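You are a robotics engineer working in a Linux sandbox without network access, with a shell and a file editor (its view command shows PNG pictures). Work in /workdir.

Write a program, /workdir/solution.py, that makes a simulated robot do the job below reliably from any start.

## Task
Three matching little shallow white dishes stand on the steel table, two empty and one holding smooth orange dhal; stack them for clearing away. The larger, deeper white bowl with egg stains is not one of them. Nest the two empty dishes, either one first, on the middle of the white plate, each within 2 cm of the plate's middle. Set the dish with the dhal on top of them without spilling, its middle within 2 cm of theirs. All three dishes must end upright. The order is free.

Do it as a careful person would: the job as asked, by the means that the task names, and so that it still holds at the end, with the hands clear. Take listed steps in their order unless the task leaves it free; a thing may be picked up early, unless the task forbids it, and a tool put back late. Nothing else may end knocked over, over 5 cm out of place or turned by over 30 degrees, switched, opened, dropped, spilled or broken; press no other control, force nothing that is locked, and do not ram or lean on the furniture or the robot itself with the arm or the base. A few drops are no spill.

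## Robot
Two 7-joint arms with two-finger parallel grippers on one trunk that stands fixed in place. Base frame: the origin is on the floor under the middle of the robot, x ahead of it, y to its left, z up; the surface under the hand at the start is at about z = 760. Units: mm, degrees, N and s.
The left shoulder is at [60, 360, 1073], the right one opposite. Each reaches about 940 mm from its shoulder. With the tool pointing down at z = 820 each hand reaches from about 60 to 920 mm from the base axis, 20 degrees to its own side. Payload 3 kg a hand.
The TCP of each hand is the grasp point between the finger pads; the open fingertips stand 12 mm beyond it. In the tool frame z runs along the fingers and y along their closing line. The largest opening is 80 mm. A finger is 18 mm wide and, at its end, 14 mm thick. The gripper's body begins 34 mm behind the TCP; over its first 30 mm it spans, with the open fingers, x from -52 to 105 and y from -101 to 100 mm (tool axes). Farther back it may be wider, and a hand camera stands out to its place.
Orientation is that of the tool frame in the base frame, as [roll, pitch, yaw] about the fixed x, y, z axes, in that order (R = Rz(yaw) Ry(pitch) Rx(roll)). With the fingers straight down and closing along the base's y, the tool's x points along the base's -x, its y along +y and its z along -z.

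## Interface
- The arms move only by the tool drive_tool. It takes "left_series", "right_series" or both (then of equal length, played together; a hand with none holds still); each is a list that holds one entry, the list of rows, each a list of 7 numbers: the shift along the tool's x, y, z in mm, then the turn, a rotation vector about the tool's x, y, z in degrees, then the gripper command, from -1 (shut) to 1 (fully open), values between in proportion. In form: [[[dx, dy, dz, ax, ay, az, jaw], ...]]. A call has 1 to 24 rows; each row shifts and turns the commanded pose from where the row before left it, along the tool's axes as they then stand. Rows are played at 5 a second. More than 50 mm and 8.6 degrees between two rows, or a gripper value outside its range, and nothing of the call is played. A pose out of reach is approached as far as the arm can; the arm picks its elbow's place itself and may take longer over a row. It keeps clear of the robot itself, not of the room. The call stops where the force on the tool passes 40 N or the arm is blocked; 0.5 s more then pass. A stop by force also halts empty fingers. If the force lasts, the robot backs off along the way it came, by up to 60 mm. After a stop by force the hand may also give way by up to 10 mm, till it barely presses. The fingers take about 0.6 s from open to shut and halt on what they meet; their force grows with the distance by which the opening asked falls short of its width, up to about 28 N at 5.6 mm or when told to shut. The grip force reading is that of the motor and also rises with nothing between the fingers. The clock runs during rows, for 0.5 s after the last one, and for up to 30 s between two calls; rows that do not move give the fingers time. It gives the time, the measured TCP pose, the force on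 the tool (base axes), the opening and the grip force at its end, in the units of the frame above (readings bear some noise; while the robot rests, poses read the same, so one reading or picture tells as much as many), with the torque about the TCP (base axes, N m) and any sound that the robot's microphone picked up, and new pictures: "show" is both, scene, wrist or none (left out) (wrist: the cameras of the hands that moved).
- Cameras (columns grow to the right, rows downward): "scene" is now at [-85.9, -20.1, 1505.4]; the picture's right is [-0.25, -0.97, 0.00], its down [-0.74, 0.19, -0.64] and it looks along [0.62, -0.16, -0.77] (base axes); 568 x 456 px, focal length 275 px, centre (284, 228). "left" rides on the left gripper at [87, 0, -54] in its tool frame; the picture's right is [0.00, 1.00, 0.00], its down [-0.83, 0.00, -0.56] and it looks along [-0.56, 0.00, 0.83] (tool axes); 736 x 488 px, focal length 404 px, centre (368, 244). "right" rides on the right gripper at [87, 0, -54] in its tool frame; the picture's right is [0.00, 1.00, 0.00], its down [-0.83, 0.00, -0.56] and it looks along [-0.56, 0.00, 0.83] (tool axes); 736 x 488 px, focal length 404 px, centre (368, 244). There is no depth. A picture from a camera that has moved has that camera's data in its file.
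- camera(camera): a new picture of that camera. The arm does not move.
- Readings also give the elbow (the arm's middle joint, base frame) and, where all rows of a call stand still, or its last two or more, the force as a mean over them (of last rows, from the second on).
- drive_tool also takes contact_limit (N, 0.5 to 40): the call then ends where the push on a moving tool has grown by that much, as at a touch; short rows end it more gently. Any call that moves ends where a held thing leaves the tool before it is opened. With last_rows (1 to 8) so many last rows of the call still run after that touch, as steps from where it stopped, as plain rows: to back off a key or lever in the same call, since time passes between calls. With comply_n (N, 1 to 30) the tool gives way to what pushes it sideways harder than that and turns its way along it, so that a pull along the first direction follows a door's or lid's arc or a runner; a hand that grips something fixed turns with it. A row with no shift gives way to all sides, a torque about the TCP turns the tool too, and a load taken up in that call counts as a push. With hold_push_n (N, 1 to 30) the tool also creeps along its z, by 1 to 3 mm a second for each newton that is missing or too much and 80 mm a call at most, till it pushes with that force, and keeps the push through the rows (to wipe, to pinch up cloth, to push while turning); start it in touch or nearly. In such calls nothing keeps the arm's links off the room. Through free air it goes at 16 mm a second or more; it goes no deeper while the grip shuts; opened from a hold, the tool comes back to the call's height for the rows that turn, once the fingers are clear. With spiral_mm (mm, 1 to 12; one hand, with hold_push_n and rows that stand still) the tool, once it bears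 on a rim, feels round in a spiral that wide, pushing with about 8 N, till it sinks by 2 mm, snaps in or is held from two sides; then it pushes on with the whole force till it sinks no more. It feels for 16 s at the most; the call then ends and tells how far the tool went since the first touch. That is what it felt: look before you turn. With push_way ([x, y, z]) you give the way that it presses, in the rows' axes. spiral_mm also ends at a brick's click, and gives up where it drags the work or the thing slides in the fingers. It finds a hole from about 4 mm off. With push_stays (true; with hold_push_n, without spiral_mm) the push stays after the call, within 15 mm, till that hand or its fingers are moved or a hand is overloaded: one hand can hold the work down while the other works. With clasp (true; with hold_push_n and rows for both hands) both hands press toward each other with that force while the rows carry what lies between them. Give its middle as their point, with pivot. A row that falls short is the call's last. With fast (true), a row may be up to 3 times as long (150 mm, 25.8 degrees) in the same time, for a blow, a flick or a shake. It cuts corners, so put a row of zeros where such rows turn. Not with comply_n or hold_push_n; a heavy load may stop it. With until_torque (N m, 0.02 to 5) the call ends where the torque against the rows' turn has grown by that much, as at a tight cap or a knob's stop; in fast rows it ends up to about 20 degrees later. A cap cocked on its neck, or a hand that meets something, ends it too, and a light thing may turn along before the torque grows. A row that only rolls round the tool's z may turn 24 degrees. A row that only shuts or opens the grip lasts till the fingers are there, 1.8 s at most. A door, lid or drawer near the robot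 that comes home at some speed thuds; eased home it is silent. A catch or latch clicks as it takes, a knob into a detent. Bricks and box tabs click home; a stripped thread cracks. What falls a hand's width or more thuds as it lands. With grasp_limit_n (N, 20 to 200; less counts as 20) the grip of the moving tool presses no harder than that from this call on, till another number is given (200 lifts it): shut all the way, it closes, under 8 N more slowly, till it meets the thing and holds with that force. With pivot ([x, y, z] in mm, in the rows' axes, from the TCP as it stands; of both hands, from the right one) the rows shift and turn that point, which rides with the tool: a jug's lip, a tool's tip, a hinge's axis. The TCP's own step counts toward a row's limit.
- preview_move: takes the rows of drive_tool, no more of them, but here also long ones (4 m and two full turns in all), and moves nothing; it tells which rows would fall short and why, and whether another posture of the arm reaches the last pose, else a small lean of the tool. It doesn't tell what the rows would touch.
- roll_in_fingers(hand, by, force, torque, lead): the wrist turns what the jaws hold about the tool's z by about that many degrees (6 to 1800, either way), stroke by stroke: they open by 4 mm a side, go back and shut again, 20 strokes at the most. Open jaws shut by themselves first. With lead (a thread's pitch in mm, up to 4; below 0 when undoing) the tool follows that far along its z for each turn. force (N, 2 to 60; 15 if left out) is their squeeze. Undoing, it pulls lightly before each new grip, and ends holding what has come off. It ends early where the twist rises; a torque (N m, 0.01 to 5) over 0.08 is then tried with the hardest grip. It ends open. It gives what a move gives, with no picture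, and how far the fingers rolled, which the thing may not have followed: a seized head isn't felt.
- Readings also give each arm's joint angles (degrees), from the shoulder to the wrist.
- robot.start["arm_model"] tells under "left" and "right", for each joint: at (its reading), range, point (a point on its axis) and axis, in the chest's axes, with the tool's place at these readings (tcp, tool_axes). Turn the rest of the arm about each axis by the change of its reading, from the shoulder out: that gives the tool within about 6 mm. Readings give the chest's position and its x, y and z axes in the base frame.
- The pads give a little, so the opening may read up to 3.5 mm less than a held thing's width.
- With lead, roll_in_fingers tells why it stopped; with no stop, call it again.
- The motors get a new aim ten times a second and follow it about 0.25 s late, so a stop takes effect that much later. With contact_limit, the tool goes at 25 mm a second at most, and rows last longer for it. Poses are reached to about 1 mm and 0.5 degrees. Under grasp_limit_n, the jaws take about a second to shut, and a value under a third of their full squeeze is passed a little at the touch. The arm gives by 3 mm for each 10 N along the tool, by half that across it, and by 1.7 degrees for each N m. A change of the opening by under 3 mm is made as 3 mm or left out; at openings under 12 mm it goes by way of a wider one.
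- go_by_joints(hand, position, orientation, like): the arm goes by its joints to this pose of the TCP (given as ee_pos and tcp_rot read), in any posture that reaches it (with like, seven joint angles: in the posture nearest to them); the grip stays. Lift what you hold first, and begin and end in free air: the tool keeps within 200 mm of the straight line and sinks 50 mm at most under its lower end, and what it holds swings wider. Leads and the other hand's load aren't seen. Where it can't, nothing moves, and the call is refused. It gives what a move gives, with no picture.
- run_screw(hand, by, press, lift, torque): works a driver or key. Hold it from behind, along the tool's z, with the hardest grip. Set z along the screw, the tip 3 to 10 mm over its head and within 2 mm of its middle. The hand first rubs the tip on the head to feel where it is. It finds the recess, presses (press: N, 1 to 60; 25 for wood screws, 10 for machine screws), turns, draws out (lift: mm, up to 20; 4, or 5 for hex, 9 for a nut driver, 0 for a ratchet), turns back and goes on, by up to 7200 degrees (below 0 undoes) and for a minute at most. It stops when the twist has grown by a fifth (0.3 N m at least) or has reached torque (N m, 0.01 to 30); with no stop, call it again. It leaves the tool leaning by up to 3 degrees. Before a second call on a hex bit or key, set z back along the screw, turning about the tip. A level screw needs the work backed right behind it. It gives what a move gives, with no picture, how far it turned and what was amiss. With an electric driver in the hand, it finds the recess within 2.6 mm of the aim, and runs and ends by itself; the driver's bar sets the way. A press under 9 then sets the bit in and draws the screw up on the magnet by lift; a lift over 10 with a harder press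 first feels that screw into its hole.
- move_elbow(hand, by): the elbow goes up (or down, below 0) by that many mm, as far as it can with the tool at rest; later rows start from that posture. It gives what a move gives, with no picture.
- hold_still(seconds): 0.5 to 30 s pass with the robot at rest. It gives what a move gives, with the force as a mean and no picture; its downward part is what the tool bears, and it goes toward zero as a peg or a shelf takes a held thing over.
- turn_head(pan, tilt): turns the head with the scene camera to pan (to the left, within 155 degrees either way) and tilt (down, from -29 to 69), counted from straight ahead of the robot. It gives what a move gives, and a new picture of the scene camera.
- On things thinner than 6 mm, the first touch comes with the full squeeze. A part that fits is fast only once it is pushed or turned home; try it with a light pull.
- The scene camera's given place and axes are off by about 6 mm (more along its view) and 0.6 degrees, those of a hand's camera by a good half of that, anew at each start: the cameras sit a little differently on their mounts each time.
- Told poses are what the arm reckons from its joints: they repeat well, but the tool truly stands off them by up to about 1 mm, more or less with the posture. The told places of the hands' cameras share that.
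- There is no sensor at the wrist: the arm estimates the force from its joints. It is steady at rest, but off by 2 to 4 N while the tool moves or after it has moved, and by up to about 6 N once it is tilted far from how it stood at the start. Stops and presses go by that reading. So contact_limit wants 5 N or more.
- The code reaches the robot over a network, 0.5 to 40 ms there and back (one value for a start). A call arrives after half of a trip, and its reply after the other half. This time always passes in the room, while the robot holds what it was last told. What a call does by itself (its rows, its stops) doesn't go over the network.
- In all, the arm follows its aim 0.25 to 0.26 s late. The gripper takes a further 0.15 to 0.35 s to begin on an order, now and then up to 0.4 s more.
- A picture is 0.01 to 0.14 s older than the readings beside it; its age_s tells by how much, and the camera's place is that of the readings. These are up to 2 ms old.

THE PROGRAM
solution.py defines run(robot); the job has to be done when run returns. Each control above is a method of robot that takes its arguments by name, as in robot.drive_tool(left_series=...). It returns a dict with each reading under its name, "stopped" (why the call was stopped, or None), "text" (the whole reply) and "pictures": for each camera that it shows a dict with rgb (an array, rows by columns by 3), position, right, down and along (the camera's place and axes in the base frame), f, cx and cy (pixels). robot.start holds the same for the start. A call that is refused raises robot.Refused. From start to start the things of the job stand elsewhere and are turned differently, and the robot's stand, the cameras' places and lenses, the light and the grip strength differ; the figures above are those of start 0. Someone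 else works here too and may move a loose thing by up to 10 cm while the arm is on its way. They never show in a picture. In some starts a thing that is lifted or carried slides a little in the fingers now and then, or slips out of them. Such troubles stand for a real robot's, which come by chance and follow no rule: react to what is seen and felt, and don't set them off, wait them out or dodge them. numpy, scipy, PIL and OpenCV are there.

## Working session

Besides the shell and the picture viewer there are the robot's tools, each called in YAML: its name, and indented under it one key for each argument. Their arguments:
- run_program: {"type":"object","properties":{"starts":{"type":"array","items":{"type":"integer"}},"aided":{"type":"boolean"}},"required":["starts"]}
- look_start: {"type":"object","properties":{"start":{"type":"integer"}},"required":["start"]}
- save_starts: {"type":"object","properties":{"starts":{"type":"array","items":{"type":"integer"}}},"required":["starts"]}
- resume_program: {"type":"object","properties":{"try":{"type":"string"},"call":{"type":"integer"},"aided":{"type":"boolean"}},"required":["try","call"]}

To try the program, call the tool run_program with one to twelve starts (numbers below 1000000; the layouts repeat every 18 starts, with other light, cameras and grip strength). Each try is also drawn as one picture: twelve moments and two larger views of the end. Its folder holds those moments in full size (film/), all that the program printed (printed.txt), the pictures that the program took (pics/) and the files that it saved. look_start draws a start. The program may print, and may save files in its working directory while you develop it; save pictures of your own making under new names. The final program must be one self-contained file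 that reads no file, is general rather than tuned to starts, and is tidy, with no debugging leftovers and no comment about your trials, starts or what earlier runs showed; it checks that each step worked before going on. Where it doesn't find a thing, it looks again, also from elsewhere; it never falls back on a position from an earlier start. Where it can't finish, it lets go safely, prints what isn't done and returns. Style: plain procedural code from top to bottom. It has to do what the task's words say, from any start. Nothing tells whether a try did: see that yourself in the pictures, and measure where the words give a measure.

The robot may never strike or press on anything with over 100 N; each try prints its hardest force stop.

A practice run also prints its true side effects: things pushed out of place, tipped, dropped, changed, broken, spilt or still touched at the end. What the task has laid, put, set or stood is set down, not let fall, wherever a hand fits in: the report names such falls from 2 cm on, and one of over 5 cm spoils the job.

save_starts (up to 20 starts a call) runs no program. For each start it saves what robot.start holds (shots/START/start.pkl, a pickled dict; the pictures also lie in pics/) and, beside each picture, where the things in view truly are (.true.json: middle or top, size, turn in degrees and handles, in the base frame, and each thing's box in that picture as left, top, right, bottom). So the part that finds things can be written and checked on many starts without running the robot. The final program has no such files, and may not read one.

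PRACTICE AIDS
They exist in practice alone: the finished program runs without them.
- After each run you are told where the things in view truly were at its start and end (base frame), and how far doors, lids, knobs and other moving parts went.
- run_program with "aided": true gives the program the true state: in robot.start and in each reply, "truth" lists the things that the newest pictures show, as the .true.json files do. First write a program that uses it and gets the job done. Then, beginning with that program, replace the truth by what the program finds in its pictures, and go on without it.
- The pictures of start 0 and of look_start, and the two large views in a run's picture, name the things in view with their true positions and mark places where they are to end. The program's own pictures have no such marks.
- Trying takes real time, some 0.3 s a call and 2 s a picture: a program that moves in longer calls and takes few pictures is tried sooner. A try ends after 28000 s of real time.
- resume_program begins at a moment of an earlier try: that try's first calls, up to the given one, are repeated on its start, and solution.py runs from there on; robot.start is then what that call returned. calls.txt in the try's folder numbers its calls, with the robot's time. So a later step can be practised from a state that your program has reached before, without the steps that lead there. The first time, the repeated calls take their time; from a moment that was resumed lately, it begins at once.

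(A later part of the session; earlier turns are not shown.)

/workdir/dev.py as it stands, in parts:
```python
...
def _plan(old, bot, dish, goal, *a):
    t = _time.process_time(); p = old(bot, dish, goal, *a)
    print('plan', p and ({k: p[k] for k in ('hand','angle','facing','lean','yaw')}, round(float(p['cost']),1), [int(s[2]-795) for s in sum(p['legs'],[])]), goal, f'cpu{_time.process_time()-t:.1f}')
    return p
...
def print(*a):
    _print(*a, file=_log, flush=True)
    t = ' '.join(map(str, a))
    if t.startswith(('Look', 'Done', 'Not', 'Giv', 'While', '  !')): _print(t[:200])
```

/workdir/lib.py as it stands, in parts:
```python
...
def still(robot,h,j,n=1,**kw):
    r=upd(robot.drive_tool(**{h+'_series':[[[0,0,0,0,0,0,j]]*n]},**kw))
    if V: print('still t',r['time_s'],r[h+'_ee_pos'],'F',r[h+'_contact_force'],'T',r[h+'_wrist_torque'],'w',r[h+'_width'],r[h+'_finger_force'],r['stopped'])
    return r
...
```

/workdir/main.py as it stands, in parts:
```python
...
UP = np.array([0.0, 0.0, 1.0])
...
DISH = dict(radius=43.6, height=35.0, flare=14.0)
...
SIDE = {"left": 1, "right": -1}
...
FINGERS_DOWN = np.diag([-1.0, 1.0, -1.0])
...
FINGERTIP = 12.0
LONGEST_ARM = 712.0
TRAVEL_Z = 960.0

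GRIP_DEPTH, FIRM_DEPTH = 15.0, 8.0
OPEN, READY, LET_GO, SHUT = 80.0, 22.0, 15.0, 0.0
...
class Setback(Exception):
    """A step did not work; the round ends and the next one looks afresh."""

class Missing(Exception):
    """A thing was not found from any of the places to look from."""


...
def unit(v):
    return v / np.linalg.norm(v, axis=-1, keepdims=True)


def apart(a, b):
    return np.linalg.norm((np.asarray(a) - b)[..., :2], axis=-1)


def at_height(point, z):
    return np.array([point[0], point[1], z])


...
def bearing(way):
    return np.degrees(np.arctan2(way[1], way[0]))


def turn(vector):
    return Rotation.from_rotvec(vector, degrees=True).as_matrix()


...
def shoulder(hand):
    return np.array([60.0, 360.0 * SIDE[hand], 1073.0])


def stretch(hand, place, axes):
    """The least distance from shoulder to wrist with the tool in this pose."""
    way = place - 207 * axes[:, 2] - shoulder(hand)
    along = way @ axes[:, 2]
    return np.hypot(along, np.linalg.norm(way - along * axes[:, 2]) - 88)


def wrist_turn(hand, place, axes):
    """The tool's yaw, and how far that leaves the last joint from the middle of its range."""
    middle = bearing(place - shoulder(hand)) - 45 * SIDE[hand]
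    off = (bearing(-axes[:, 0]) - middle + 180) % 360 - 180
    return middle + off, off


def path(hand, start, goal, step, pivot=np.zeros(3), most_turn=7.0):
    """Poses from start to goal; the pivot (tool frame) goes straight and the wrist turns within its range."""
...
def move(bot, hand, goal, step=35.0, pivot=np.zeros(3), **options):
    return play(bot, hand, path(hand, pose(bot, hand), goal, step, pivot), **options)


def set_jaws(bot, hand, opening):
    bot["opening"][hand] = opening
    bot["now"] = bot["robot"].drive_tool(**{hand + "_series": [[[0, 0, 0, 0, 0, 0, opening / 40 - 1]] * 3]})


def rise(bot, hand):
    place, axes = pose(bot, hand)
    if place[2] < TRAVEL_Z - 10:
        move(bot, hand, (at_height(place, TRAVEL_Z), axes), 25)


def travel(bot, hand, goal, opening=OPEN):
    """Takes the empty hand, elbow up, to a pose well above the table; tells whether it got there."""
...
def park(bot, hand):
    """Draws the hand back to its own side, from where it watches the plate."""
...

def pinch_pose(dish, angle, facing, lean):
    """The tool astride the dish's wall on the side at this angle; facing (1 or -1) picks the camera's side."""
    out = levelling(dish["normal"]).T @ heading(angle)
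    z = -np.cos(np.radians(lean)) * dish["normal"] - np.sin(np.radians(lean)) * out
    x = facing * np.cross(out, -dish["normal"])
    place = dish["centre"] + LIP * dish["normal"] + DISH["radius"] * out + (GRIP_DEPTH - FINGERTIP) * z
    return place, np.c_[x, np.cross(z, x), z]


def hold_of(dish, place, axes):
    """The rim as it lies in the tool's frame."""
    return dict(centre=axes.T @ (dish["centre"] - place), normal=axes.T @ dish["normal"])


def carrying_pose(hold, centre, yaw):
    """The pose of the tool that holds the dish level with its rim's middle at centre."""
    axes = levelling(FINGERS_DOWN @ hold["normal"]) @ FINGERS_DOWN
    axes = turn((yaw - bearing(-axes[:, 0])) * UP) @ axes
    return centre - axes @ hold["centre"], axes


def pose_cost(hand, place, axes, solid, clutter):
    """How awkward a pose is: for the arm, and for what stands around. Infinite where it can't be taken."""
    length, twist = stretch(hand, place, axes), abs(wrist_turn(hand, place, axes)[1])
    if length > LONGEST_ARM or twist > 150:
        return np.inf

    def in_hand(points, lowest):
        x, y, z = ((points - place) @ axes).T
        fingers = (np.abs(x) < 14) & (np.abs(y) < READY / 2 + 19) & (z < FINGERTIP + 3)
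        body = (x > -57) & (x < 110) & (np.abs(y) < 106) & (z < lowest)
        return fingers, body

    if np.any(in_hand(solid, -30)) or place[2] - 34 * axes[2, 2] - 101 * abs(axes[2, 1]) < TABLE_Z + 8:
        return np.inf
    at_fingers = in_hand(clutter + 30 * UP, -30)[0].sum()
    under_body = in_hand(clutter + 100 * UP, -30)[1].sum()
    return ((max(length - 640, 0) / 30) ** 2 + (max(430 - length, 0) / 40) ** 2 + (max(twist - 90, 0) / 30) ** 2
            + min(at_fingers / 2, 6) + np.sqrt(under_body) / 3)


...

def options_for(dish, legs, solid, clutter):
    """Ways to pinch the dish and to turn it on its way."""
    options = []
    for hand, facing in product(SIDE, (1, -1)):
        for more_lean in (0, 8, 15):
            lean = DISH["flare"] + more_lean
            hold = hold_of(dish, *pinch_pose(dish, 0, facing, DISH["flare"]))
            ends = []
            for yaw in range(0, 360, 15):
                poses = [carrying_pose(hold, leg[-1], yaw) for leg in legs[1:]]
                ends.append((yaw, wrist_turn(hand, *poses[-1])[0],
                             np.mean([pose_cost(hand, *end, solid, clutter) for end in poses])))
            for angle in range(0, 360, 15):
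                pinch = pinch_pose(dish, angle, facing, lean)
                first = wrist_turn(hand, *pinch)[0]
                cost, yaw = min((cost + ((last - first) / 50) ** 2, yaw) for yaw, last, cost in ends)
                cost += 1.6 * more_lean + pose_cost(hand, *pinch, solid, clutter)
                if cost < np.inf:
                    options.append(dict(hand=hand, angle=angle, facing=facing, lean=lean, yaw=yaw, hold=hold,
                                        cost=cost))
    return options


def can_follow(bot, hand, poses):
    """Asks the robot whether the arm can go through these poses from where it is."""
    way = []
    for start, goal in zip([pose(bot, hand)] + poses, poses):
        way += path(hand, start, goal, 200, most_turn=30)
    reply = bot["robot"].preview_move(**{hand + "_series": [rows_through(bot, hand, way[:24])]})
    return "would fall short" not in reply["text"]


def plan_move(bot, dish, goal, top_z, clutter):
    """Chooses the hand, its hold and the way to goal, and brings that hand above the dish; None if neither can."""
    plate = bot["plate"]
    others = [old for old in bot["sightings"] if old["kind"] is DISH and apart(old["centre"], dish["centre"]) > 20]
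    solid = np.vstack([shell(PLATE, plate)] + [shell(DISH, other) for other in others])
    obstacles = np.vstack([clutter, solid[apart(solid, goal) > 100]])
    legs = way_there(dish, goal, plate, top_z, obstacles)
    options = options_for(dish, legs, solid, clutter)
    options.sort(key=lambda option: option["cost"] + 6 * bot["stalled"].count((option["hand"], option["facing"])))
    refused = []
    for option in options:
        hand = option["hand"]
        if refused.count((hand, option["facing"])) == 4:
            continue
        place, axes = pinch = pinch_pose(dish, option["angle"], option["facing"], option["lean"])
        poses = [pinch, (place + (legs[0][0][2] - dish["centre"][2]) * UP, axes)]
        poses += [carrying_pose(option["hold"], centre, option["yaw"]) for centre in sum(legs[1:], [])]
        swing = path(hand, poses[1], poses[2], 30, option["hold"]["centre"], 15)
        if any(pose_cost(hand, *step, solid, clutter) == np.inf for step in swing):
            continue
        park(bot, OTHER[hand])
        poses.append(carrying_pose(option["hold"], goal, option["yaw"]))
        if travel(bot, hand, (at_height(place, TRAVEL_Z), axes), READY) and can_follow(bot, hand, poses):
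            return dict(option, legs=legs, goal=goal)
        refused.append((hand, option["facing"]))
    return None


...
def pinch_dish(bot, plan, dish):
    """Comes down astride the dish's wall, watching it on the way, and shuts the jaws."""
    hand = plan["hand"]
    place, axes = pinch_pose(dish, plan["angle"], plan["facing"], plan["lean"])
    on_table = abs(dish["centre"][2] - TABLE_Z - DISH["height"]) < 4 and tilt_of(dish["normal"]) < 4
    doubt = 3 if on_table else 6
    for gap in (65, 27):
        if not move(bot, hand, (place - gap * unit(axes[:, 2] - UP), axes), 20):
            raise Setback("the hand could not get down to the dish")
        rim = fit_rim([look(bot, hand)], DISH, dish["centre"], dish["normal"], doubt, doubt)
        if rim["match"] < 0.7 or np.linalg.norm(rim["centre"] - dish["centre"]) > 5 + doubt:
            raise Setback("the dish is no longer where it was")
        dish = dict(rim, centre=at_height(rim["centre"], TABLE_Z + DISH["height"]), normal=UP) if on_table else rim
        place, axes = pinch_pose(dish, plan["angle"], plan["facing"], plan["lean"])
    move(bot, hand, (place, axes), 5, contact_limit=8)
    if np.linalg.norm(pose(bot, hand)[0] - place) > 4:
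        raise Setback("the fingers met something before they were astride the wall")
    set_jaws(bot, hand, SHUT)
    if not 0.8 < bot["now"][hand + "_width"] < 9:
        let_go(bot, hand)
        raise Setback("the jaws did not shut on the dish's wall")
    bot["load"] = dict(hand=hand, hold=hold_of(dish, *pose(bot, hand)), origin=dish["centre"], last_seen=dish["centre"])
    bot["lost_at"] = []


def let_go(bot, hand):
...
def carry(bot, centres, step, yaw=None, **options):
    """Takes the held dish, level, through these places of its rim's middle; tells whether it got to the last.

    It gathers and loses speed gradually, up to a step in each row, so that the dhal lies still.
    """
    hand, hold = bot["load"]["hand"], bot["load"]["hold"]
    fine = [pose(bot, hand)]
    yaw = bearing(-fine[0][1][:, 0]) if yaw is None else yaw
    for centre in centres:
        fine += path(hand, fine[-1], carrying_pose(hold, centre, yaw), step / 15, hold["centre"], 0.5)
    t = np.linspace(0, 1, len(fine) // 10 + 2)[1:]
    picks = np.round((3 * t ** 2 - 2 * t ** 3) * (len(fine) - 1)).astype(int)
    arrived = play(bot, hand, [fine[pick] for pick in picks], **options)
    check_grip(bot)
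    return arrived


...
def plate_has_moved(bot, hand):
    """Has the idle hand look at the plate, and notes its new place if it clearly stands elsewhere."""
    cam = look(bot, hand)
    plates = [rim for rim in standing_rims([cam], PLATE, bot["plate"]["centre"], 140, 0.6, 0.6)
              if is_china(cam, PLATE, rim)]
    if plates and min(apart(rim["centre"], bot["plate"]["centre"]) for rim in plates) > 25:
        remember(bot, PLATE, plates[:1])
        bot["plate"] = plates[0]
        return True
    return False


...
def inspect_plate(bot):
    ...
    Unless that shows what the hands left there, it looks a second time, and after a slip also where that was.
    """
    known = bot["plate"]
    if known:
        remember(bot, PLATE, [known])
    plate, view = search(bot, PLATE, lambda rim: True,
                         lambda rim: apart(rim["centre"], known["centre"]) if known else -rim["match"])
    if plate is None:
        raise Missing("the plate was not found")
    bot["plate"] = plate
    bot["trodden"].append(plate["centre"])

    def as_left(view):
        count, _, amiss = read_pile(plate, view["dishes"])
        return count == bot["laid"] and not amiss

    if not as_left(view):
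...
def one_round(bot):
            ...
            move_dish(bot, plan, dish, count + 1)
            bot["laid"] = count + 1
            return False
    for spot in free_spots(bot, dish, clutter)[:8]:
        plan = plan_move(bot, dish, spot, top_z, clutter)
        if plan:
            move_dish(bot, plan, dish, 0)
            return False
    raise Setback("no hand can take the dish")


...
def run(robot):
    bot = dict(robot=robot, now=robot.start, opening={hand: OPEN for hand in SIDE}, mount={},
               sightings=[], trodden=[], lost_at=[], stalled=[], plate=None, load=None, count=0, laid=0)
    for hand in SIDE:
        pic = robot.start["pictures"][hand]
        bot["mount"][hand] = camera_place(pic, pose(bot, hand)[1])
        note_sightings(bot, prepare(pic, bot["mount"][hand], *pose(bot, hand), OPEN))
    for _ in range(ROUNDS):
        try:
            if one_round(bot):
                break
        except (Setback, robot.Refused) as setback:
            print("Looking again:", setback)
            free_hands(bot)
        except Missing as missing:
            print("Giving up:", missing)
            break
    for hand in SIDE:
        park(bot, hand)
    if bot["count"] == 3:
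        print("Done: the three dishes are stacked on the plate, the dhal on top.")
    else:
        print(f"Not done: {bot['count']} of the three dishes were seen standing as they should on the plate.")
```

```bash
cd /workdir && python3 - <<'EOF'
s = open('main.py').read()
def rep(a, b, n=1):
    global s
    assert s.count(a) == n, (a, s.count(a))
    s = s.replace(a, b)
rep("LONGEST_ARM = 712.0\n", "EASY_ARM, LONG_ARM, LONGEST_ARM = 640.0, 712.0, 718.0\n")
rep('''class Missing(Exception):
    """A thing was not found from any of the places to look from."""''',
    '''class Impasse(Exception):
    """The job can't go on: a thing is not to be seen from anywhere, or no hand can take it."""''')
rep('raise Missing(', 'raise Impasse(', 2)
rep('''        except Missing as missing:
            print("Giving up:", missing)''', '''        except Impasse as impasse:
            print("Giving up:", impasse)''')
rep('''def pinch_pose(dish, angle, facing, lean):
    """The tool astride the dish's wall on the side at this angle; facing (1 or -1) picks the camera's side."""
''', '''def pinch_pose(dish, angle, facing, lean=DISH["flare"], short=0.0):
    """The tool astride the dish's wall on the side at this angle; facing (1 or -1) picks the camera's side.

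    For a far dish the tool leans more than the wall does, and may stay short of it: the jaws then draw it in.
    """
''')
rep('''LIP * dish["normal"] + DISH["radius"] * out + (GRIP_DEPTH''', '''LIP * dish["normal"] + (DISH["radius"] + short) * out + (GRIP_DEPTH''')
rep('''    return ((max(length - 640, 0) / 30) ** 2 + (max(430 - length, 0) / 40) ** 2 + (max(twist - 90, 0) / 30) ** 2
            + min(at_fingers / 2, 6) + np.sqrt(under_body) / 3)''',
'''    return ((max(length - EASY_ARM, 0) / 30) ** 2 + 6 * max(length - LONG_ARM, 0) + (max(430 - length, 0) / 40) ** 2
            + (max(twist - 90, 0) / 30) ** 2 + min(at_fingers / 2, 6) + np.sqrt(under_body) / 3)''')
a = s.index('def options_for'); b = s.index('def can_follow')
s = s[:a] + '''def options_for(dish, legs, solid, clutter):
    """Ways to pinch the dish and to turn it on its way."""
    options = []
    for hand, facing in product(SIDE, (1, -1)):
        hold = hold_of(dish, *pinch_pose(dish, 0, facing))
        ends = []
        for yaw in range(0, 360, 15):
            poses = [carrying_pose(hold, leg[-1], yaw) for leg in legs[1:]]
            ends.append((yaw, wrist_turn(hand, *poses[-1])[0],
                         np.mean([pose_cost(hand, *end, solid, clutter) for end in poses])))
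        for angle, (more_lean, short) in product(range(0, 360, 15), ((0, 0), (8, 0), (15, 0), (17, 5), (18, 9))):
            grip = (angle, facing, DISH["flare"] + more_lean, short)
            pinch = pinch_pose(dish, *grip)
            first = wrist_turn(hand, *pinch)[0]
            cost, yaw = min((cost + ((last - first) / 50) ** 2, yaw) for yaw, last, cost in ends)
            cost += 1.6 * more_lean + short + pose_cost(hand, *pinch, solid, clutter)
            if cost < np.inf:
                options.append(dict(hand=hand, facing=facing, grip=grip, yaw=yaw, hold=hold, cost=cost))
    return options


''' + s[b:]
rep('pinch_pose(dish, option["angle"], option["facing"], option["lean"])', 'pinch_pose(dish, *option["grip"])')
rep('pinch_pose(dish, plan["angle"], plan["facing"], plan["lean"])', 'pinch_pose(dish, *plan["grip"])', 2)
rep('''PLATE, bot["plate"]["centre"], 140, 0.6, 0.6)''', '''PLATE, bot["plate"]["centre"], 140, 0.8, 0.6)''')
rep('''    raise Setback("no hand can take the dish")''', '''    bot["no_way"] += 1
    raise (Setback if bot["no_way"] < 4 else Impasse)("no hand can take the dish")''')
rep('''    bot["lost_at"] = []

''', '''    bot["lost_at"], bot["no_way"] = [], 0

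''')
rep("load=None, count=0, laid=0)", "load=None, count=0, laid=0, no_way=0)")
open('main.py', 'w').write(s)
d = open('dev.py').read()
d = d.replace("('hand','angle','facing','lean','yaw')", "('hand','grip','yaw')")
open('dev.py', 'w').write(d)
EOF
awk 'length > 120' main.py
cat > res.py <<'EOF'


# ======== practice only: begins from a resumed moment, after pushing the far dish out to PUSH_TO ========
_run = run
class _P:
    def __init__(s, r): s.r = r
    def __getattr__(s, k): return getattr(s.r, k)
def run(robot):
    bot = dict(robot=robot, now=robot.start, opening={hand: OPEN for hand in SIDE}, plate=None)
    if PUSH_TO:
        park(bot, 'right')
        way = unit(at_height(np.array([*FAR, 0.0]) - shoulder('left'), 0)); d0 = apart(np.array([*FAR, 0.0]), shoulder('left'))
        axes = turn(bearing(way) * UP) @ turn([0, -40, 0]) @ turn(180 * UP) @ FINGERS_DOWN
        at = lambda d, z: (at_height(shoulder('left') + (d - 45 - 14) * way, z), axes)
        travel(bot, 'left', at(d0 - 15, 930), 0.0)
        move(bot, 'left', at(d0 - 15, 790), 15); move(bot, 'left', at(PUSH_TO, 790), 3); move(bot, 'left', at(PUSH_TO - 30, 800), 10); rise(bot, 'left')
    for hand in SIDE:
        rise(bot, hand); set_jaws(bot, hand, OPEN)
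    a = robot.camera(camera='left'); b = robot.camera(camera='right')
    b['pictures'].update(a['pictures'])
    p = _P(robot); p.start = b; _run(p)
FAR = (934, 64)
EOF
(cat main.py dev.py res.py; echo "PUSH_TO = 0") > solution.py
```

```text
(no output)
```

resume_program:
  try: "025_start211"
  call: 58

```text
start 211: the program crashed; ended at 104 s after 4 calls; force stops 0; side effects: none; picture: runs/027_start211/film.png
truly, at the start (base frame, mm): dhal dish middle [861.0, 60.0, 778.0], turned 101.0 degrees; used plate middle [730.0, -100.0, 770.0], turned -90.0 degrees; dhal dish middle [515.0, -63.0, 778.0], turned 89.0 degrees; dhal dish middle [545.0, -348.0, 778.0], turned -81.0 degrees; oil brush middle [750.0, -395.0, 766.0], turned -78.0 degrees; dough crumb middle [670.0, 265.0, 761.0], turned -90.0 degrees; egg middle [504.0, 462.0, 856.0], turned 1.0 degrees; steel turner middle [550.0, -650.0, 770.0], turned -90.0 degrees; steel oil dish middle [890.0, -390.0, 784.0], turned -90.0 degrees; egg middle [562.0, 494.0, 820.0], turned 135.0 degrees; egg middle [579.0, 473.0, 785.0], turned 149.0 degrees; egg middle [627.0, 469.0, 786.0], turned -135.0 degrees; egg middle [533.0, 521.0, 840.0], turned -20.0 degrees; egg middle [678.0, 460.0, 785.0], turned 119.0 degrees; steel basin middle [603.0, 511.0, 822.0], turned -90.0 degrees; fork middle [840.0, -530.0, 771.0], turned -2.0 degrees
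truly, at the end (base frame, mm): dhal dish middle [934.0, 64.0, 778.0], turned 101.0 degrees; used plate middle [730.0, -100.0, 770.0], turned -90.0 degrees; dhal dish middle [732.0, -99.0, 784.0], turned 103.0 degrees; dhal dish middle [545.0, -348.0, 778.0], turned -81.0 degrees; steel tongs middle [895.0, -176.0, 775.0], turned -93.0 degrees; dough ball middle [1021.0, -45.0, 781.0]; dough ball middle [1024.0, -130.0, 781.0]; dough ball middle [1026.0, -216.0, 781.0]; steel turner middle [550.0, -650.0, 770.0], turned -90.0 degrees; dough tray middle [1065.0, -130.0, 769.0], turned -88.0 degrees; oil brush middle [750.0, -395.0, 766.0], turned -78.0 degrees; steel oil dish middle [890.0, -390.0, 784.0], turned -90.0 degrees; dough ball middle [1105.0, -41.0, 781.0]; dough ball middle [1108.0, -126.0, 781.0]
Traceback (most recent call last):
  File "solution.py", line 1096, in run
    p = _P(robot); p.start = b; _run(p)
                                ~~~~^^^
  File "solution.py", line 992, in run
    bot["mount"][hand] = camera_place(pic, pose(bot, hand)[1])
                                           ~~~~^^^^^^^^^^^
  File "solution.py", line 361, in pose
    rotation = Rotation.from_euler("xyz", bot["now"][hand + "_tcp_rot"], degrees=True)
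                                          ~~~~~~~~~~^^^^^^^^^^^^^^^^^^^
KeyError: 'left_tcp_rot'
```

```bash
cd /workdir && cut -c1-220 $(ls -d runs/* | tail -1)/log.txt
```

```text
(no output)
```

```bash
cd /workdir && python3 - <<'EOF'
s = open('res.py').read()
s = s.replace("p.start = b;", "p.start = dict(bot['now'], pictures=b['pictures']);")
open('res.py','w').write(s)
EOF
(cat main.py dev.py res.py; echo "PUSH_TO = 0") > solution.py
```

```text
(no output)
```

resume_program:
  try: "025_start211"
  call: 58

```text
start 211: the program ran to its end; ended at 334 s after 141 calls; force stops 0; side effects: none; picture: runs/028_start211/film.png
truly, at the start (base frame, mm): dhal dish middle [861.0, 60.0, 778.0], turned 101.0 degrees; used plate middle [730.0, -100.0, 770.0], turned -90.0 degrees; dhal dish middle [515.0, -63.0, 778.0], turned 89.0 degrees; dhal dish middle [545.0, -348.0, 778.0], turned -81.0 degrees; oil brush middle [750.0, -395.0, 766.0], turned -78.0 degrees; dough crumb middle [670.0, 265.0, 761.0], turned -90.0 degrees; egg middle [504.0, 462.0, 856.0], turned 1.0 degrees; steel turner middle [550.0, -650.0, 770.0], turned -90.0 degrees; steel oil dish middle [890.0, -390.0, 784.0], turned -90.0 degrees; egg middle [562.0, 494.0, 820.0], turned 135.0 degrees; egg middle [579.0, 473.0, 785.0], turned 149.0 degrees; egg middle [627.0, 469.0, 786.0], turned -135.0 degrees; egg middle [533.0, 521.0, 840.0], turned -20.0 degrees; egg middle [678.0, 460.0, 785.0], turned 119.0 degrees; steel basin middle [603.0, 511.0, 822.0], turned -90.0 degrees; fork middle [840.0, -530.0, 771.0], turned -2.0 degrees
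truly, at the end (base frame, mm): dhal dish middle [731.0, -98.0, 804.0], turned 73.0 degrees; used plate middle [730.0, -100.0, 770.0], turned -90.0 degrees; dhal dish middle [732.0, -99.0, 784.0], turned 103.0 degrees; dhal dish middle [732.0, -97.0, 824.0], turned -142.0 degrees; egg middle [504.0, 462.0, 856.0], turned 1.0 degrees; egg middle [533.0, 521.0, 840.0], turned -20.0 degrees; egg middle [562.0, 494.0, 820.0], turned 135.0 degrees; egg middle [522.0, 583.0, 826.0], turned 90.0 degrees; egg middle [565.0, 559.0, 820.0], turned -18.0 degrees; egg middle [558.0, 609.0, 827.0], turned 163.0 degrees; steel basin middle [603.0, 511.0, 822.0], turned -90.0 degrees; egg middle [599.0, 431.0, 785.0], turned 173.0 degrees; steel turner middle [550.0, -650.0, 770.0], turned -90.0 degrees; egg middle [610.0, 579.0, 822.0], turned 93.0 degrees; egg middle [603.0, 514.0, 786.0], turned 80.0 degrees; egg middle [610.0, 620.0, 838.0], turned -32.0 degrees
  !play left [888.   81.4 808.8] goal [804.4  10.2 812.4] None [17.2, 84.1, 4.7, 26.8, -4.5, 45.9, -92.5] ['left hand out of reach, approached as far as the arm can: row 4 (row 4: the arm is stretched
Looking again: the dish could not be carried on
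  !play left [881.1  83.6 809.2] goal [887.6  81.5 802.4] None [17.4, 86.3, 4.6, 21.5, -4.4, 51.8, -92.6] []
  !play left [875.7  85.8 804.2] goal [887.6  81.5 792.4] None [17.2, 80.8, 3.8, 31.6, -4.0, 49.3, -92.4] ['left hand out of reach, approached as far as the arm can: row 12 (row 12: the arm is stretch
  !play left [873.   86.  803.1] goal [887.6  81.6 792.4] None [17.9, 80.9, 2.0, 31.0, -2.0, 50.7, -92.7] ['left hand out of reach, approached as far as the arm can: row 8 (row 8: the arm is stretched
  !play left [883.9  95.9 809.7] goal [806.7  25.  811.5] None [15.8, 87.3, 4.2, 19.7, 3.7, 52.9, 65.6] ['left hand out of reach, approached as far as the arm can: row 4 (row 4: the arm is stretched; 
Looking again: the dish could not be carried on
  !play left [878.   97.9 806.7] goal [883.6  96.  801.4] None [15.1, 79.8, 5.0, 33.0, 1.9, 49.5, 66.2] []
  !play left [875.2  98.4 804.5] goal [883.7  96.2 791.4] None [15.6, 87.2, 5.8, 19.4, 0.1, 56.5, 67.0] ['left hand out of reach, approached as far as the arm can: row 7 (row 7: the arm is stretched; 
  !play left [872.3 100.5 801.1] goal [883.7  96.2 791.4] None [15.2, 82.2, 5.7, 28.5, -0.2, 54.0, 67.3] ['left hand out of reach, approached as far as the arm can: row 10 (row 10: the arm is stretche
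Done: the three dishes are stacked on the plate, the dhal on top.
```

```bash
cd /workdir && cut -c1-220 $(ls -d runs/* | tail -1)/log.txt
```

```text
#0 wide ['P[ 729. -100.]1.00', 'D[ 730. -100.]0.76']
#0 wide ['P[737. -95.]0.96', 'D[ 549. -347.]1.00', 'D[949.  74.]0.92', 'D[746. -87.]0.91']
t113.2 #2 close [737. -95.] P ['[730.  -99.8 781.2]/1 m0.99 s1.00'] D ['[732.2 -99.1 801.5]/1 m1.00 s1.00'] cpu5.3
t124.9 #4 close [ 730. -100.] P ['[ 729.9 -100.   781.9]/1 m0.98 s1.00'] D ['[732.3 -99.3 801.6]/0 m1.00 s1.00'] cpu5.1
t138.6 #6 close [949.  74.] P ['[730.4 -99.3 783.3]/1 m1.00 s0.46'] D ['[934.6  62.9 798.8]/0 m0.92 s1.00'] cpu6.1
plan ({'hand': 'left', 'grip': (165, -1, 31.0, 5), 'yaw': 240}, 40.3, [16, 16, 56, 56, 42]) [732.2 -99.1 821. ] cpu0.1
  #10 hold [927.9  65.3 816.7]/18 depth 12.3 w2.3
  !play left [888.   81.4 808.8] goal [804.4  10.2 812.4] None [17.2, 84.1, 4.7, 26.8, -4.5, 45.9, -92.5] ['left hand out of reach, approached as far as the arm can: row 4 (row 4: the arm is stretched; short by 2.0 mm an
  carry 28 1.5s
Looking again: the dish could not be carried on
  !play left [881.1  83.6 809.2] goal [887.6  81.5 802.4] None [17.4, 86.3, 4.6, 21.5, -4.4, 51.8, -92.6] []
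  !play left [875.7  85.8 804.2] goal [887.6  81.5 792.4] None [17.2, 80.8, 3.8, 31.6, -4.0, 49.3, -92.4] ['left hand out of reach, approached as far as the arm can: row 12 (row 12: the arm is stretched; short by 3.0 mm 
  !play left [873.   86.  803.1] goal [887.6  81.6 792.4] None [17.9, 80.9, 2.0, 31.0, -2.0, 50.7, -92.7] ['left hand out of reach, approached as far as the arm can: row 8 (row 8: the arm is stretched; short by 3.0 mm an
  set False [-14.6   4.4   9.8] F [-0.5, -0.2, -1.8] None
t181.8 #13 close [ 730. -100.] P ['[730.1 -99.6 780.8]/1 m0.99 s1.00'] D ['[732.6 -98.7 800.5]/1 m1.00 s1.00'] cpu5.1
t195.8 #15 close [913.  70.] P ['[730.3 -99.3 783.7]/1 m1.00 s0.54'] D ['[918.9  67.2 799.2]/0 m0.91 s1.00'] cpu3.9
plan ({'hand': 'left', 'grip': (150, 1, 29.0, 0), 'yaw': 45}, 33.5, [16, 16, 55, 55, 42]) [732.6 -98.7 821. ] cpu0.1
  #18 hold [918.4  68.7 818.9]/16 depth 13.2 w4.3
  !play left [883.9  95.9 809.7] goal [806.7  25.  811.5] None [15.8, 87.3, 4.2, 19.7, 3.7, 52.9, 65.6] ['left hand out of reach, approached as far as the arm can: row 4 (row 4: the arm is stretched; short by 3.0 mm and 
  carry 28 1.8s
Looking again: the dish could not be carried on
  !play left [878.   97.9 806.7] goal [883.6  96.  801.4] None [15.1, 79.8, 5.0, 33.0, 1.9, 49.5, 66.2] []
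  !play left [875.2  98.4 804.5] goal [883.7  96.2 791.4] None [15.6, 87.2, 5.8, 19.4, 0.1, 56.5, 67.0] ['left hand out of reach, approached as far as the arm can: row 7 (row 7: the arm is stretched; short by 3.0 mm and 
  !play left [872.3 100.5 801.1] goal [883.7  96.2 791.4] None [15.2, 82.2, 5.7, 28.5, -0.2, 54.0, 67.3] ['left hand out of reach, approached as far as the arm can: row 10 (row 10: the arm is stretched; short by 3.0 mm a
  set False [-11.4   4.3   7.7] F [1.0, -0.3, -1.7] None
t235.5 #21 close [ 730. -100.] P ['[730.2 -99.7 780.9]/1 m0.98 s1.00'] D ['[732.6 -98.8 800.7]/1 m1.00 s1.00'] cpu3.7
t247.3 #23 close [906.  74.] P ['[729.8 -99.4 783.9]/1 m1.00 s0.53'] D ['[905.5  71.  798.5]/0 m0.93 s1.00'] cpu3.8
plan ({'hand': 'left', 'grip': (165, -1, 22.0, 0), 'yaw': 240}, 19.0, [16, 16, 56, 56, 42]) [732.6 -98.8 821. ] cpu0.1
  #26 hold [904.8  72.7 813.3]/8 depth 14.5 w4.7
  carry 28 2.7s
  #28 hold [832.3  -1.7 809.7]/1 depth 13.3 w4.7
  carry 45 2.1s
  #30 hold [733.  -99.6 837.4]/1 depth 13.3 w4.7
  seat [ 731.3 -100.3  801.3]/0 m1.00 s0.41 expected [732.6 -98.8 821. ]
  set True [ 0.4 -0.4  0.1] F [0.2, 0.4, 0.4] stopped in row 8 (le
t286.7 #32 close [ 730. -100.] P ['[730.3 -99.7 781.2]/1 m1.00 s0.93'] D ['[731.7 -97.4 820.8]/1 m0.99 s1.00'] cpu4.1
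t294.5 #34 close [ 549. -347.] P [] D ['[ 545.9 -347.9  795.7]/1 m1.00 s1.00 dhal'] cpu3.4
plan ({'hand': 'right', 'grip': (330, -1, 14.0, 0), 'yaw': 0}, 2.1, [16, 16, 76, 76, 62]) [731.7 -97.4 841. ] cpu0.1
  #37 hold [ 545.8 -347.4  811. ]/0 depth 15.9 w4.7
  carry 28 5.1s
  #39 hold [ 647.2 -210.1  810.4]/0 depth 15.9 w4.7
  carry 45 2.2s
  #41 hold [732.8 -97.5 858. ]/0 depth 16.2 w4.7
  seat [731.8 -96.9 820.2]/0 m0.93 s0.44 expected [731.7 -97.4 841. ]
  set True [ 0.6 -0.   0.9] F [0.5, 0.1, 0.5] stopped in row 7 (ri
t328.1 #43 close [ 730. -100.] P ['[730.1 -99.6 781.2]/0 m1.00 s0.73'] D ['[732.8 -96.3 841.6]/1 m0.99 s1.00 dhal'] cpu2.9
Done: the three dishes are stacked on the plate, the dhal on top.
```

```bash
cd /workdir && python3 - <<'EOF'
s = open('main.py').read()
def rep(a, b, n=1):
    global s
    assert s.count(a) == n, (a, s.count(a))
    s = s.replace(a, b)
rep('''    It gathers and loses speed gradually, up to a step in each row, so that the dhal lies still.
    """''', '''    It gathers and loses speed gradually, up to a step in each row, so that the dhal lies still.
    A place that is too far away for a level dish is drawn toward the shoulder.
    """''')
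rep('''        fine += path(hand, fine[-1], carrying_pose(hold, centre, yaw), step / 15, hold["centre"], 0.5)
''', '''        place, axes = carrying_pose(hold, centre, yaw)
        place += max(stretch(hand, place, axes) + 3 - LONGEST_ARM, 0) * unit(at_height(shoulder(hand) - place, 0))
        fine += path(hand, fine[-1], (place, axes), step / 15, hold["centre"], 0.5)
''')
open('main.py', 'w').write(s)
EOF
awk 'length > 120' main.py; (cat main.py dev.py res.py; echo "PUSH_TO = 0") > solution.py
```

```text
(no output)
```

resume_program:
  try: "025_start211"
  call: 58

```text
start 211: the program ran to its end; ended at 230 s after 79 calls; force stops 0; side effects: none; picture: runs/029_start211/film.png
truly, at the start (base frame, mm): dhal dish middle [861.0, 60.0, 778.0], turned 101.0 degrees; used plate middle [730.0, -100.0, 770.0], turned -90.0 degrees; dhal dish middle [515.0, -63.0, 778.0], turned 89.0 degrees; dhal dish middle [545.0, -348.0, 778.0], turned -81.0 degrees; oil brush middle [750.0, -395.0, 766.0], turned -78.0 degrees; dough crumb middle [670.0, 265.0, 761.0], turned -90.0 degrees; egg middle [504.0, 462.0, 856.0], turned 1.0 degrees; steel turner middle [550.0, -650.0, 770.0], turned -90.0 degrees; steel oil dish middle [890.0, -390.0, 784.0], turned -90.0 degrees; egg middle [562.0, 494.0, 820.0], turned 135.0 degrees; egg middle [579.0, 473.0, 785.0], turned 149.0 degrees; egg middle [627.0, 469.0, 786.0], turned -135.0 degrees; egg middle [533.0, 521.0, 840.0], turned -20.0 degrees; egg middle [678.0, 460.0, 785.0], turned 119.0 degrees; steel basin middle [603.0, 511.0, 822.0], turned -90.0 degrees; fork middle [840.0, -530.0, 771.0], turned -2.0 degrees
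truly, at the end (base frame, mm): dhal dish middle [736.0, -101.0, 804.0], turned 85.0 degrees; used plate middle [730.0, -100.0, 770.0], turned -90.0 degrees; dhal dish middle [733.0, -101.0, 784.0], turned 104.0 degrees; dhal dish middle [736.0, -100.0, 824.0], turned -142.0 degrees; egg middle [504.0, 462.0, 856.0], turned 1.0 degrees; egg middle [533.0, 521.0, 840.0], turned -20.0 degrees; egg middle [562.0, 494.0, 820.0], turned 135.0 degrees; egg middle [522.0, 583.0, 826.0], turned 90.0 degrees; egg middle [565.0, 559.0, 820.0], turned -18.0 degrees; egg middle [558.0, 609.0, 827.0], turned 163.0 degrees; egg middle [579.0, 473.0, 785.0], turned 149.0 degrees; steel basin middle [603.0, 511.0, 822.0], turned -90.0 degrees; egg middle [599.0, 431.0, 785.0], turned 173.0 degrees; steel turner middle [550.0, -650.0, 770.0], turned -90.0 degrees; egg middle [610.0, 579.0, 822.0], turned 93.0 degrees; egg middle [603.0, 514.0, 786.0], turned 80.0 degrees
Done: the three dishes are stacked on the plate, the dhal on top.
```

```bash
cd /workdir && cut -c1-200 $(ls -d runs/* | tail -1)/log.txt | sed -n 5,20p; (cat main.py dev.py res.py; echo "PUSH_TO = 936") > solution.py
```

```text
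t138.3 #6 close [947.  75.] P ['[730.4 -99.6 782.8]/1 m1.00 s0.46'] D ['[934.6  62.8 798.7]/0 m0.91 s1.00'] cpu6.3
plan ({'hand': 'left', 'grip': (165, -1, 31.0, 5), 'yaw': 240}, 40.4, [16, 16, 56, 56, 42]) [732.3 -98.9 821. ] cpu0.1
  #9 hold [926.6  68.1 818.5]/15 depth 15.5 w2.3
  carry 28 3.0s
  #11 hold [844.  -16.  809.1]/3 depth 9.8 w2.3
  carry 45 2.1s
  #13 hold [731.4 -98.7 836.8]/0 depth 9.9 w2.3
  seat [ 731.4 -100.4  801.2]/0 m0.95 s0.43 expected [732.3 -98.9 821. ]
  set True [ 0.3 -0.6 -0.3] F [0.1, 0.6, -0.2] stopped in row 8 (le
t180.1 #15 close [ 730. -100.] P ['[729.9 -99.5 781. ]/1 m1.00 s0.85'] D ['[ 736.6 -100.2  820.2]/1 m0.99 s1.00'] cpu3.7
t187.6 #17 close [ 548. -347.] P [] D ['[ 546.  -347.8  796.1]/1 m1.00 s1.00 dhal'] cpu4.1
plan ({'hand': 'right', 'grip': (330, -1, 14.0, 0), 'yaw': 0}, 2.1, [16, 16, 75, 75, 62]) [ 736.6 -100.2  841. ] cpu0.1
  #20 hold [ 545.5 -347.5  810.2]/0 depth 16.1 w4.7
  carry 28 5.1s
  #22 hold [ 651.8 -211.2  810.8]/0 depth 16.1 w4.7
  carry 45 2.0s
```

resume_program:
  try: "025_start211"
  call: 58

```text
start 211: the program ran to its end; ended at 242 s after 86 calls; force stops 0; side effects: none; picture: runs/030_start211/film.png
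truly, at the start (base frame, mm): dhal dish middle [861.0, 60.0, 778.0], turned 101.0 degrees; used plate middle [730.0, -100.0, 770.0], turned -90.0 degrees; dhal dish middle [515.0, -63.0, 778.0], turned 89.0 degrees; dhal dish middle [545.0, -348.0, 778.0], turned -81.0 degrees; oil brush middle [750.0, -395.0, 766.0], turned -78.0 degrees; dough crumb middle [670.0, 265.0, 761.0], turned -90.0 degrees; egg middle [504.0, 462.0, 856.0], turned 1.0 degrees; steel turner middle [550.0, -650.0, 770.0], turned -90.0 degrees; steel oil dish middle [890.0, -390.0, 784.0], turned -90.0 degrees; egg middle [562.0, 494.0, 820.0], turned 135.0 degrees; egg middle [579.0, 473.0, 785.0], turned 149.0 degrees; egg middle [627.0, 469.0, 786.0], turned -135.0 degrees; egg middle [533.0, 521.0, 840.0], turned -20.0 degrees; egg middle [678.0, 460.0, 785.0], turned 119.0 degrees; steel basin middle [603.0, 511.0, 822.0], turned -90.0 degrees; fork middle [840.0, -530.0, 771.0], turned -2.0 degrees
truly, at the end (base frame, mm): dhal dish middle [732.0, -99.0, 804.0], turned 85.0 degrees; used plate middle [730.0, -100.0, 770.0], turned -90.0 degrees; dhal dish middle [732.0, -99.0, 784.0], turned 103.0 degrees; dhal dish middle [733.0, -99.0, 824.0], turned -141.0 degrees; egg middle [504.0, 462.0, 856.0], turned 1.0 degrees; egg middle [533.0, 521.0, 840.0], turned -20.0 degrees; egg middle [562.0, 494.0, 820.0], turned 135.0 degrees; egg middle [522.0, 583.0, 826.0], turned 90.0 degrees; egg middle [565.0, 559.0, 820.0], turned -18.0 degrees; egg middle [558.0, 609.0, 827.0], turned 163.0 degrees; egg middle [579.0, 473.0, 785.0], turned 149.0 degrees; steel basin middle [603.0, 511.0, 822.0], turned -90.0 degrees; egg middle [599.0, 431.0, 785.0], turned 173.0 degrees; steel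 turner middle [550.0, -650.0, 770.0], turned -90.0 degrees; egg middle [610.0, 579.0, 822.0], turned 93.0 degrees; egg middle [603.0, 514.0, 786.0], turned 80.0 degrees
Done: the three dishes are stacked on the plate, the dhal on top.
```

```bash
cd /workdir && cut -c1-200 $(ls -d runs/* | tail -1)/log.txt | sed -n 1,30p
```

```text
#0 wide ['D[942.  61.]1.00']
#0 wide ['P[736. -95.]0.91', 'D[952.  70.]1.00', 'D[ 547. -347.]1.00', 'D[744. -89.]0.87']
t127.5 #2 close [736. -95.] P ['[730.1 -99.6 781.1]/1 m0.99 s1.00'] D ['[732.4 -98.8 801. ]/1 m1.00 s1.00'] cpu3.1
t137.0 #4 close [ 730. -100.] P ['[729.9 -99.8 781.8]/1 m0.99 s1.00'] D ['[732.1 -99.1 801.7]/0 m1.00 s1.00'] cpu4.1
t149.6 #6 close [952.  70.] P ['[730.3 -99.7 783.4]/0 m1.00 s0.46'] D ['[943.4  58.5 798.4]/1 m0.90 s1.00'] cpu5.6
plan ({'hand': 'left', 'grip': (165, -1, 32.0, 9), 'yaw': 240}, 54.3, [16, 16, 56, 56, 42]) [732.4 -98.8 821. ] cpu0.1
  #9 hold [932.6  63.9 816.6]/17 depth 12.1 w2.7
  carry 28 3.1s
  #11 hold [845.4 -15.8 810.1]/1 depth 10.9 w2.7
  carry 45 2.1s
  #13 hold [732.3 -98.6 836.6]/0 depth 10.6 w2.7
  seat [ 731.2 -100.1  801.3]/0 m0.93 s0.43 expected [732.4 -98.8 821. ]
  set True [0.2 0.6 0.5] F [-0.5, -0.5, -1.7] stopped in row 9 (le
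t190.9 #15 close [ 730. -100.] P ['[730.4 -99.5 781. ]/1 m0.99 s0.94'] D ['[732.6 -98.4 820.3]/1 m0.99 s1.00'] cpu5.1
t200.5 #17 close [ 547. -347.] P [] D ['[ 546.2 -347.8  795.5]/1 m1.00 s1.00 dhal'] cpu4.2
plan ({'hand': 'right', 'grip': (330, -1, 14.0, 0), 'yaw': 0}, 2.0, [16, 16, 75, 75, 62]) [732.6 -98.4 841. ] cpu0.1
  #20 hold [ 545.8 -348.   811.2]/1 depth 15.6 w4.7
  carry 28 5.3s
  #22 hold [ 648.7 -210.1  810.9]/0 depth 15.7 w4.7
  carry 45 2.2s
  #24 hold [731.5 -98.6 857.9]/0 depth 16.3 w4.7
  seat [731.9 -98.6 820.8]/0 m0.97 s0.42 expected [732.6 -98.4 841. ]
  set True [ 0.6 -0.6  0.8] F [0.6, 0.2, 1.3] stopped in row 6 (ri
t235.0 #26 close [730. -99.] P ['[730.2 -99.4 780.5]/1 m1.00 s0.74'] D ['[733.9 -98.1 840.2]/1 m0.99 s1.00 dhal'] cpu3.9
Done: the three dishes are stacked on the plate, the dhal on top.
```

```bash
cd /workdir && diff main_v4.py main.py; (cat main.py dev.py res.py; echo "PUSH_TO = 954") > solution.py
```

```text
31c31
< LONGEST_ARM = 712.0
---
> EASY_ARM, LONG_ARM, LONGEST_ARM = 640.0, 712.0, 718.0
46,47c46,47
< class Missing(Exception):
<     """A thing was not found from any of the places to look from."""
---
> class Impasse(Exception):
>     """The job can't go on: a thing is not to be seen from anywhere, or no hand can take it."""
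561,562c561,565
< def pinch_pose(dish, angle, facing, lean):
<     """The tool astride the dish's wall on the side at this angle; facing (1 or -1) picks the camera's side."""
---
> def pinch_pose(dish, angle, facing, lean=DISH["flare"], short=0.0):
>     """The tool astride the dish's wall on the side at this angle; facing (1 or -1) picks the camera's side.
> 
>     For a far dish the tool leans more than the wall does, and may stay short of it: the jaws then draw it in.
>     """
566c569
<     place = dish["centre"] + LIP * dish["normal"] + DISH["radius"] * out + (GRIP_DEPTH - FINGERTIP) * z
---
>     place = dish["centre"] + LIP * dish["normal"] + (DISH["radius"] + short) * out + (GRIP_DEPTH - FINGERTIP) * z
598,599c601,602
<     return ((max(length - 640, 0) / 30) ** 2 + (max(430 - length, 0) / 40) ** 2 + (max(twist - 90, 0) / 30) ** 2
<             + min(at_fingers / 2, 6) + np.sqrt(under_body) / 3)
---
>     return ((max(length - EASY_ARM, 0) / 30) ** 2 + 6 * max(length - LONG_ARM, 0) + (max(430 - length, 0) / 40) ** 2
>             + (max(twist - 90, 0) / 30) ** 2 + min(at_fingers / 2, 6) + np.sqrt(under_body) / 3)
625,640c628,641
<         for more_lean in (0, 8, 15):
<             lean = DISH["flare"] + more_lean
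<             hold = hold_of(dish, *pinch_pose(dish, 0, facing, DISH["flare"]))
<             ends = []
<             for yaw in range(0, 360, 15):
<                 poses = [carrying_pose(hold, leg[-1], yaw) for leg in legs[1:]]
<                 ends.append((yaw, wrist_turn(hand, *poses[-1])[0],
<                              np.mean([pose_cost(hand, *end, solid, clutter) for end in poses])))
<             for angle in range(0, 360, 15):
<                 pinch = pinch_pose(dish, angle, facing, lean)
<                 first = wrist_turn(hand, *pinch)[0]
<                 cost, yaw = min((cost + ((last - first) / 50) ** 2, yaw) for yaw, last, cost in ends)
<                 cost += 1.6 * more_lean + pose_cost(hand, *pinch, solid, clutter)
<                 if cost < np.inf:
<                     options.append(dict(hand=hand, angle=angle, facing=facing, lean=lean, yaw=yaw, hold=hold,
<                                         cost=cost))
---
>         hold = hold_of(dish, *pinch_pose(dish, 0, facing))
>         ends = []
>         for yaw in range(0, 360, 15):
>             poses = [carrying_pose(hold, leg[-1], yaw) for leg in legs[1:]]
>             ends.append((yaw, wrist_turn(hand, *poses[-1])[0],
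>                          np.mean([pose_cost(hand, *end, solid, clutter) for end in poses])))
>         for angle, (more_lean, short) in product(range(0, 360, 15), ((0, 0), (8, 0), (15, 0), (17, 5), (18, 9))):
>             grip = (angle, facing, DISH["flare"] + more_lean, short)
>             pinch = pinch_pose(dish, *grip)
>             first = wrist_turn(hand, *pinch)[0]
>             cost, yaw = min((cost + ((last - first) / 50) ** 2, yaw) for yaw, last, cost in ends)
>             cost += 1.6 * more_lean + short + pose_cost(hand, *pinch, solid, clutter)
>             if cost < np.inf:
>                 options.append(dict(hand=hand, facing=facing, grip=grip, yaw=yaw, hold=hold, cost=cost))
667c668
<         place, axes = pinch = pinch_pose(dish, option["angle"], option["facing"], option["lean"])
---
>         place, axes = pinch = pinch_pose(dish, *option["grip"])
701c702
<     place, axes = pinch_pose(dish, plan["angle"], plan["facing"], plan["lean"])
---
>     place, axes = pinch_pose(dish, *plan["grip"])
711c712
<         place, axes = pinch_pose(dish, plan["angle"], plan["facing"], plan["lean"])
---
>         place, axes = pinch_pose(dish, *plan["grip"])
720c721
<     bot["lost_at"] = []
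---
>     bot["lost_at"], bot["no_way"] = [], 0
787a789
>     A place that is too far away for a level dish is drawn toward the shoulder.
793c795,797
<         fine += path(hand, fine[-1], carrying_pose(hold, centre, yaw), step / 15, hold["centre"], 0.5)
---
>         place, axes = carrying_pose(hold, centre, yaw)
>         place += max(stretch(hand, place, axes) + 3 - LONGEST_ARM, 0) * unit(at_height(shoulder(hand) - place, 0))
>         fine += path(hand, fine[-1], (place, axes), step / 15, hold["centre"], 0.5)
824c828
<     plates = [rim for rim in standing_rims([cam], PLATE, bot["plate"]["centre"], 140, 0.6, 0.6)
---
>     plates = [rim for rim in standing_rims([cam], PLATE, bot["plate"]["centre"], 140, 0.8, 0.6)
914c918
<         raise Missing("the plate was not found")
---
>         raise Impasse("the plate was not found")
949c953
<             raise Missing("the next dish was not found")
---
>             raise Impasse("the next dish was not found")
968c972,973
<     raise Setback("no hand can take the dish")
---
>     bot["no_way"] += 1
>     raise (Setback if bot["no_way"] < 4 else Impasse)("no hand can take the dish")
987c992
<                sightings=[], trodden=[], lost_at=[], stalled=[], plate=None, load=None, count=0, laid=0)
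---
>                sightings=[], trodden=[], lost_at=[], stalled=[], plate=None, load=None, count=0, laid=0, no_way=0)
999,1000c1004,1005
<         except Missing as missing:
<             print("Giving up:", missing)
---
>         except Impasse as impasse:
>             print("Giving up:", impasse)
```

resume_program:
  try: "025_start211"
  call: 58

```text
start 211: the program ran to its end; ended at 236 s after 57 calls; force stops 0; side effects: none; picture: runs/031_start211/film.png
truly, at the start (base frame, mm): dhal dish middle [861.0, 60.0, 778.0], turned 101.0 degrees; used plate middle [730.0, -100.0, 770.0], turned -90.0 degrees; dhal dish middle [515.0, -63.0, 778.0], turned 89.0 degrees; dhal dish middle [545.0, -348.0, 778.0], turned -81.0 degrees; oil brush middle [750.0, -395.0, 766.0], turned -78.0 degrees; dough crumb middle [670.0, 265.0, 761.0], turned -90.0 degrees; egg middle [504.0, 462.0, 856.0], turned 1.0 degrees; steel turner middle [550.0, -650.0, 770.0], turned -90.0 degrees; steel oil dish middle [890.0, -390.0, 784.0], turned -90.0 degrees; egg middle [562.0, 494.0, 820.0], turned 135.0 degrees; egg middle [579.0, 473.0, 785.0], turned 149.0 degrees; egg middle [627.0, 469.0, 786.0], turned -135.0 degrees; egg middle [533.0, 521.0, 840.0], turned -20.0 degrees; egg middle [678.0, 460.0, 785.0], turned 119.0 degrees; steel basin middle [603.0, 511.0, 822.0], turned -90.0 degrees; fork middle [840.0, -530.0, 771.0], turned -2.0 degrees
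truly, at the end (base frame, mm): dhal dish middle [962.0, 59.0, 778.0], turned 93.0 degrees; used plate middle [730.0, -100.0, 770.0], turned -90.0 degrees; dhal dish middle [732.0, -99.0, 784.0], turned 103.0 degrees; dhal dish middle [545.0, -348.0, 778.0], turned -81.0 degrees; egg middle [504.0, 462.0, 856.0], turned 1.0 degrees; egg middle [533.0, 521.0, 840.0], turned -20.0 degrees; egg middle [562.0, 494.0, 820.0], turned 135.0 degrees; egg middle [522.0, 583.0, 826.0], turned 90.0 degrees; egg middle [565.0, 559.0, 820.0], turned -18.0 degrees; egg middle [558.0, 609.0, 827.0], turned 163.0 degrees; steel basin middle [603.0, 511.0, 822.0], turned -90.0 degrees; steel turner middle [550.0, -650.0, 770.0], turned -90.0 degrees; egg middle [610.0, 579.0, 822.0], turned 93.0 degrees; egg middle [603.0, 514.0, 786.0], turned 80.0 degrees; egg middle [610.0, 620.0, 838.0], turned -32.0 degrees; egg middle [627.0, 469.0, 786.0], turned -135.0 degrees
Looking again: no hand can take the dish
Looking again: no hand can take the dish
Looking again: no hand can take the dish
Giving up: no hand can take the dish
Not done: 1 of the three dishes were seen standing as they should on the plate.
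```

```bash
cd /workdir && cut -c1-180 $(ls -d runs/* | tail -1)/log.txt | grep -v '^plan None' | sed -n 1,30p; cp main.py solution.py
```

```text
#0 wide ['D[961.  59.]1.00']
#0 wide ['P[736. -95.]0.91', 'D[ 548. -347.]1.00', 'D[973.  69.]0.97', 'D[744. -88.]0.92']
t128.9 #2 close [736. -95.] P ['[730.1 -99.6 781.7]/1 m0.99 s1.00'] D ['[732.  -98.9 802.1]/1 m1.00 s1.00'] cpu3.5
t138.8 #4 close [ 730. -100.] P ['[729.9 -99.7 781.9]/1 m0.98 s1.00'] D ['[732.  -99.  801.9]/0 m0.99 s1.00'] cpu3.8
t151.1 #6 close [973.  69.] P ['[730.  -99.5 783.3]/1 m1.00 s0.43'] D ['[961.8  57.8 798.9]/1 m0.92 s1.00'] cpu4.8
Looking again: no hand can take the dish
t164.6 #8 close [ 730. -100.] P ['[730.2 -99.6 781. ]/1 m0.98 s1.00'] D ['[732.5 -98.9 801.2]/1 m1.00 s1.00'] cpu3.2
t176.8 #10 close [962.  58.] P ['[730.4 -99.9 782.8]/1 m1.00 s0.47'] D ['[962.1  57.5 798.9]/1 m0.92 s1.00'] cpu4.3
Looking again: no hand can take the dish
t189.6 #12 close [ 730. -100.] P ['[730.4 -99.5 781.1]/1 m0.98 s1.00'] D ['[732.6 -98.8 801.1]/1 m1.00 s1.00'] cpu3.7
t201.4 #14 close [962.  57.] P ['[729.9 -99.5 783.5]/1 m1.00 s0.47'] D ['[961.6  57.9 798.8]/2 m0.89 s1.00'] cpu4.7
Looking again: no hand can take the dish
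t215.4 #16 close [ 730. -100.] P ['[730.1 -99.5 781. ]/1 m0.98 s1.00'] D ['[732.3 -98.7 801.3]/1 m1.00 s1.00'] cpu3.5
t227.9 #18 close [962.  58.] P ['[ 730.3 -100.   782.9]/1 m1.00 s0.47'] D ['[961.9  57.6 798.7]/2 m0.92 s1.00'] cpu4.1
Giving up: no hand can take the dish
Not done: 1 of the three dishes were seen standing as they should on the plate.
```

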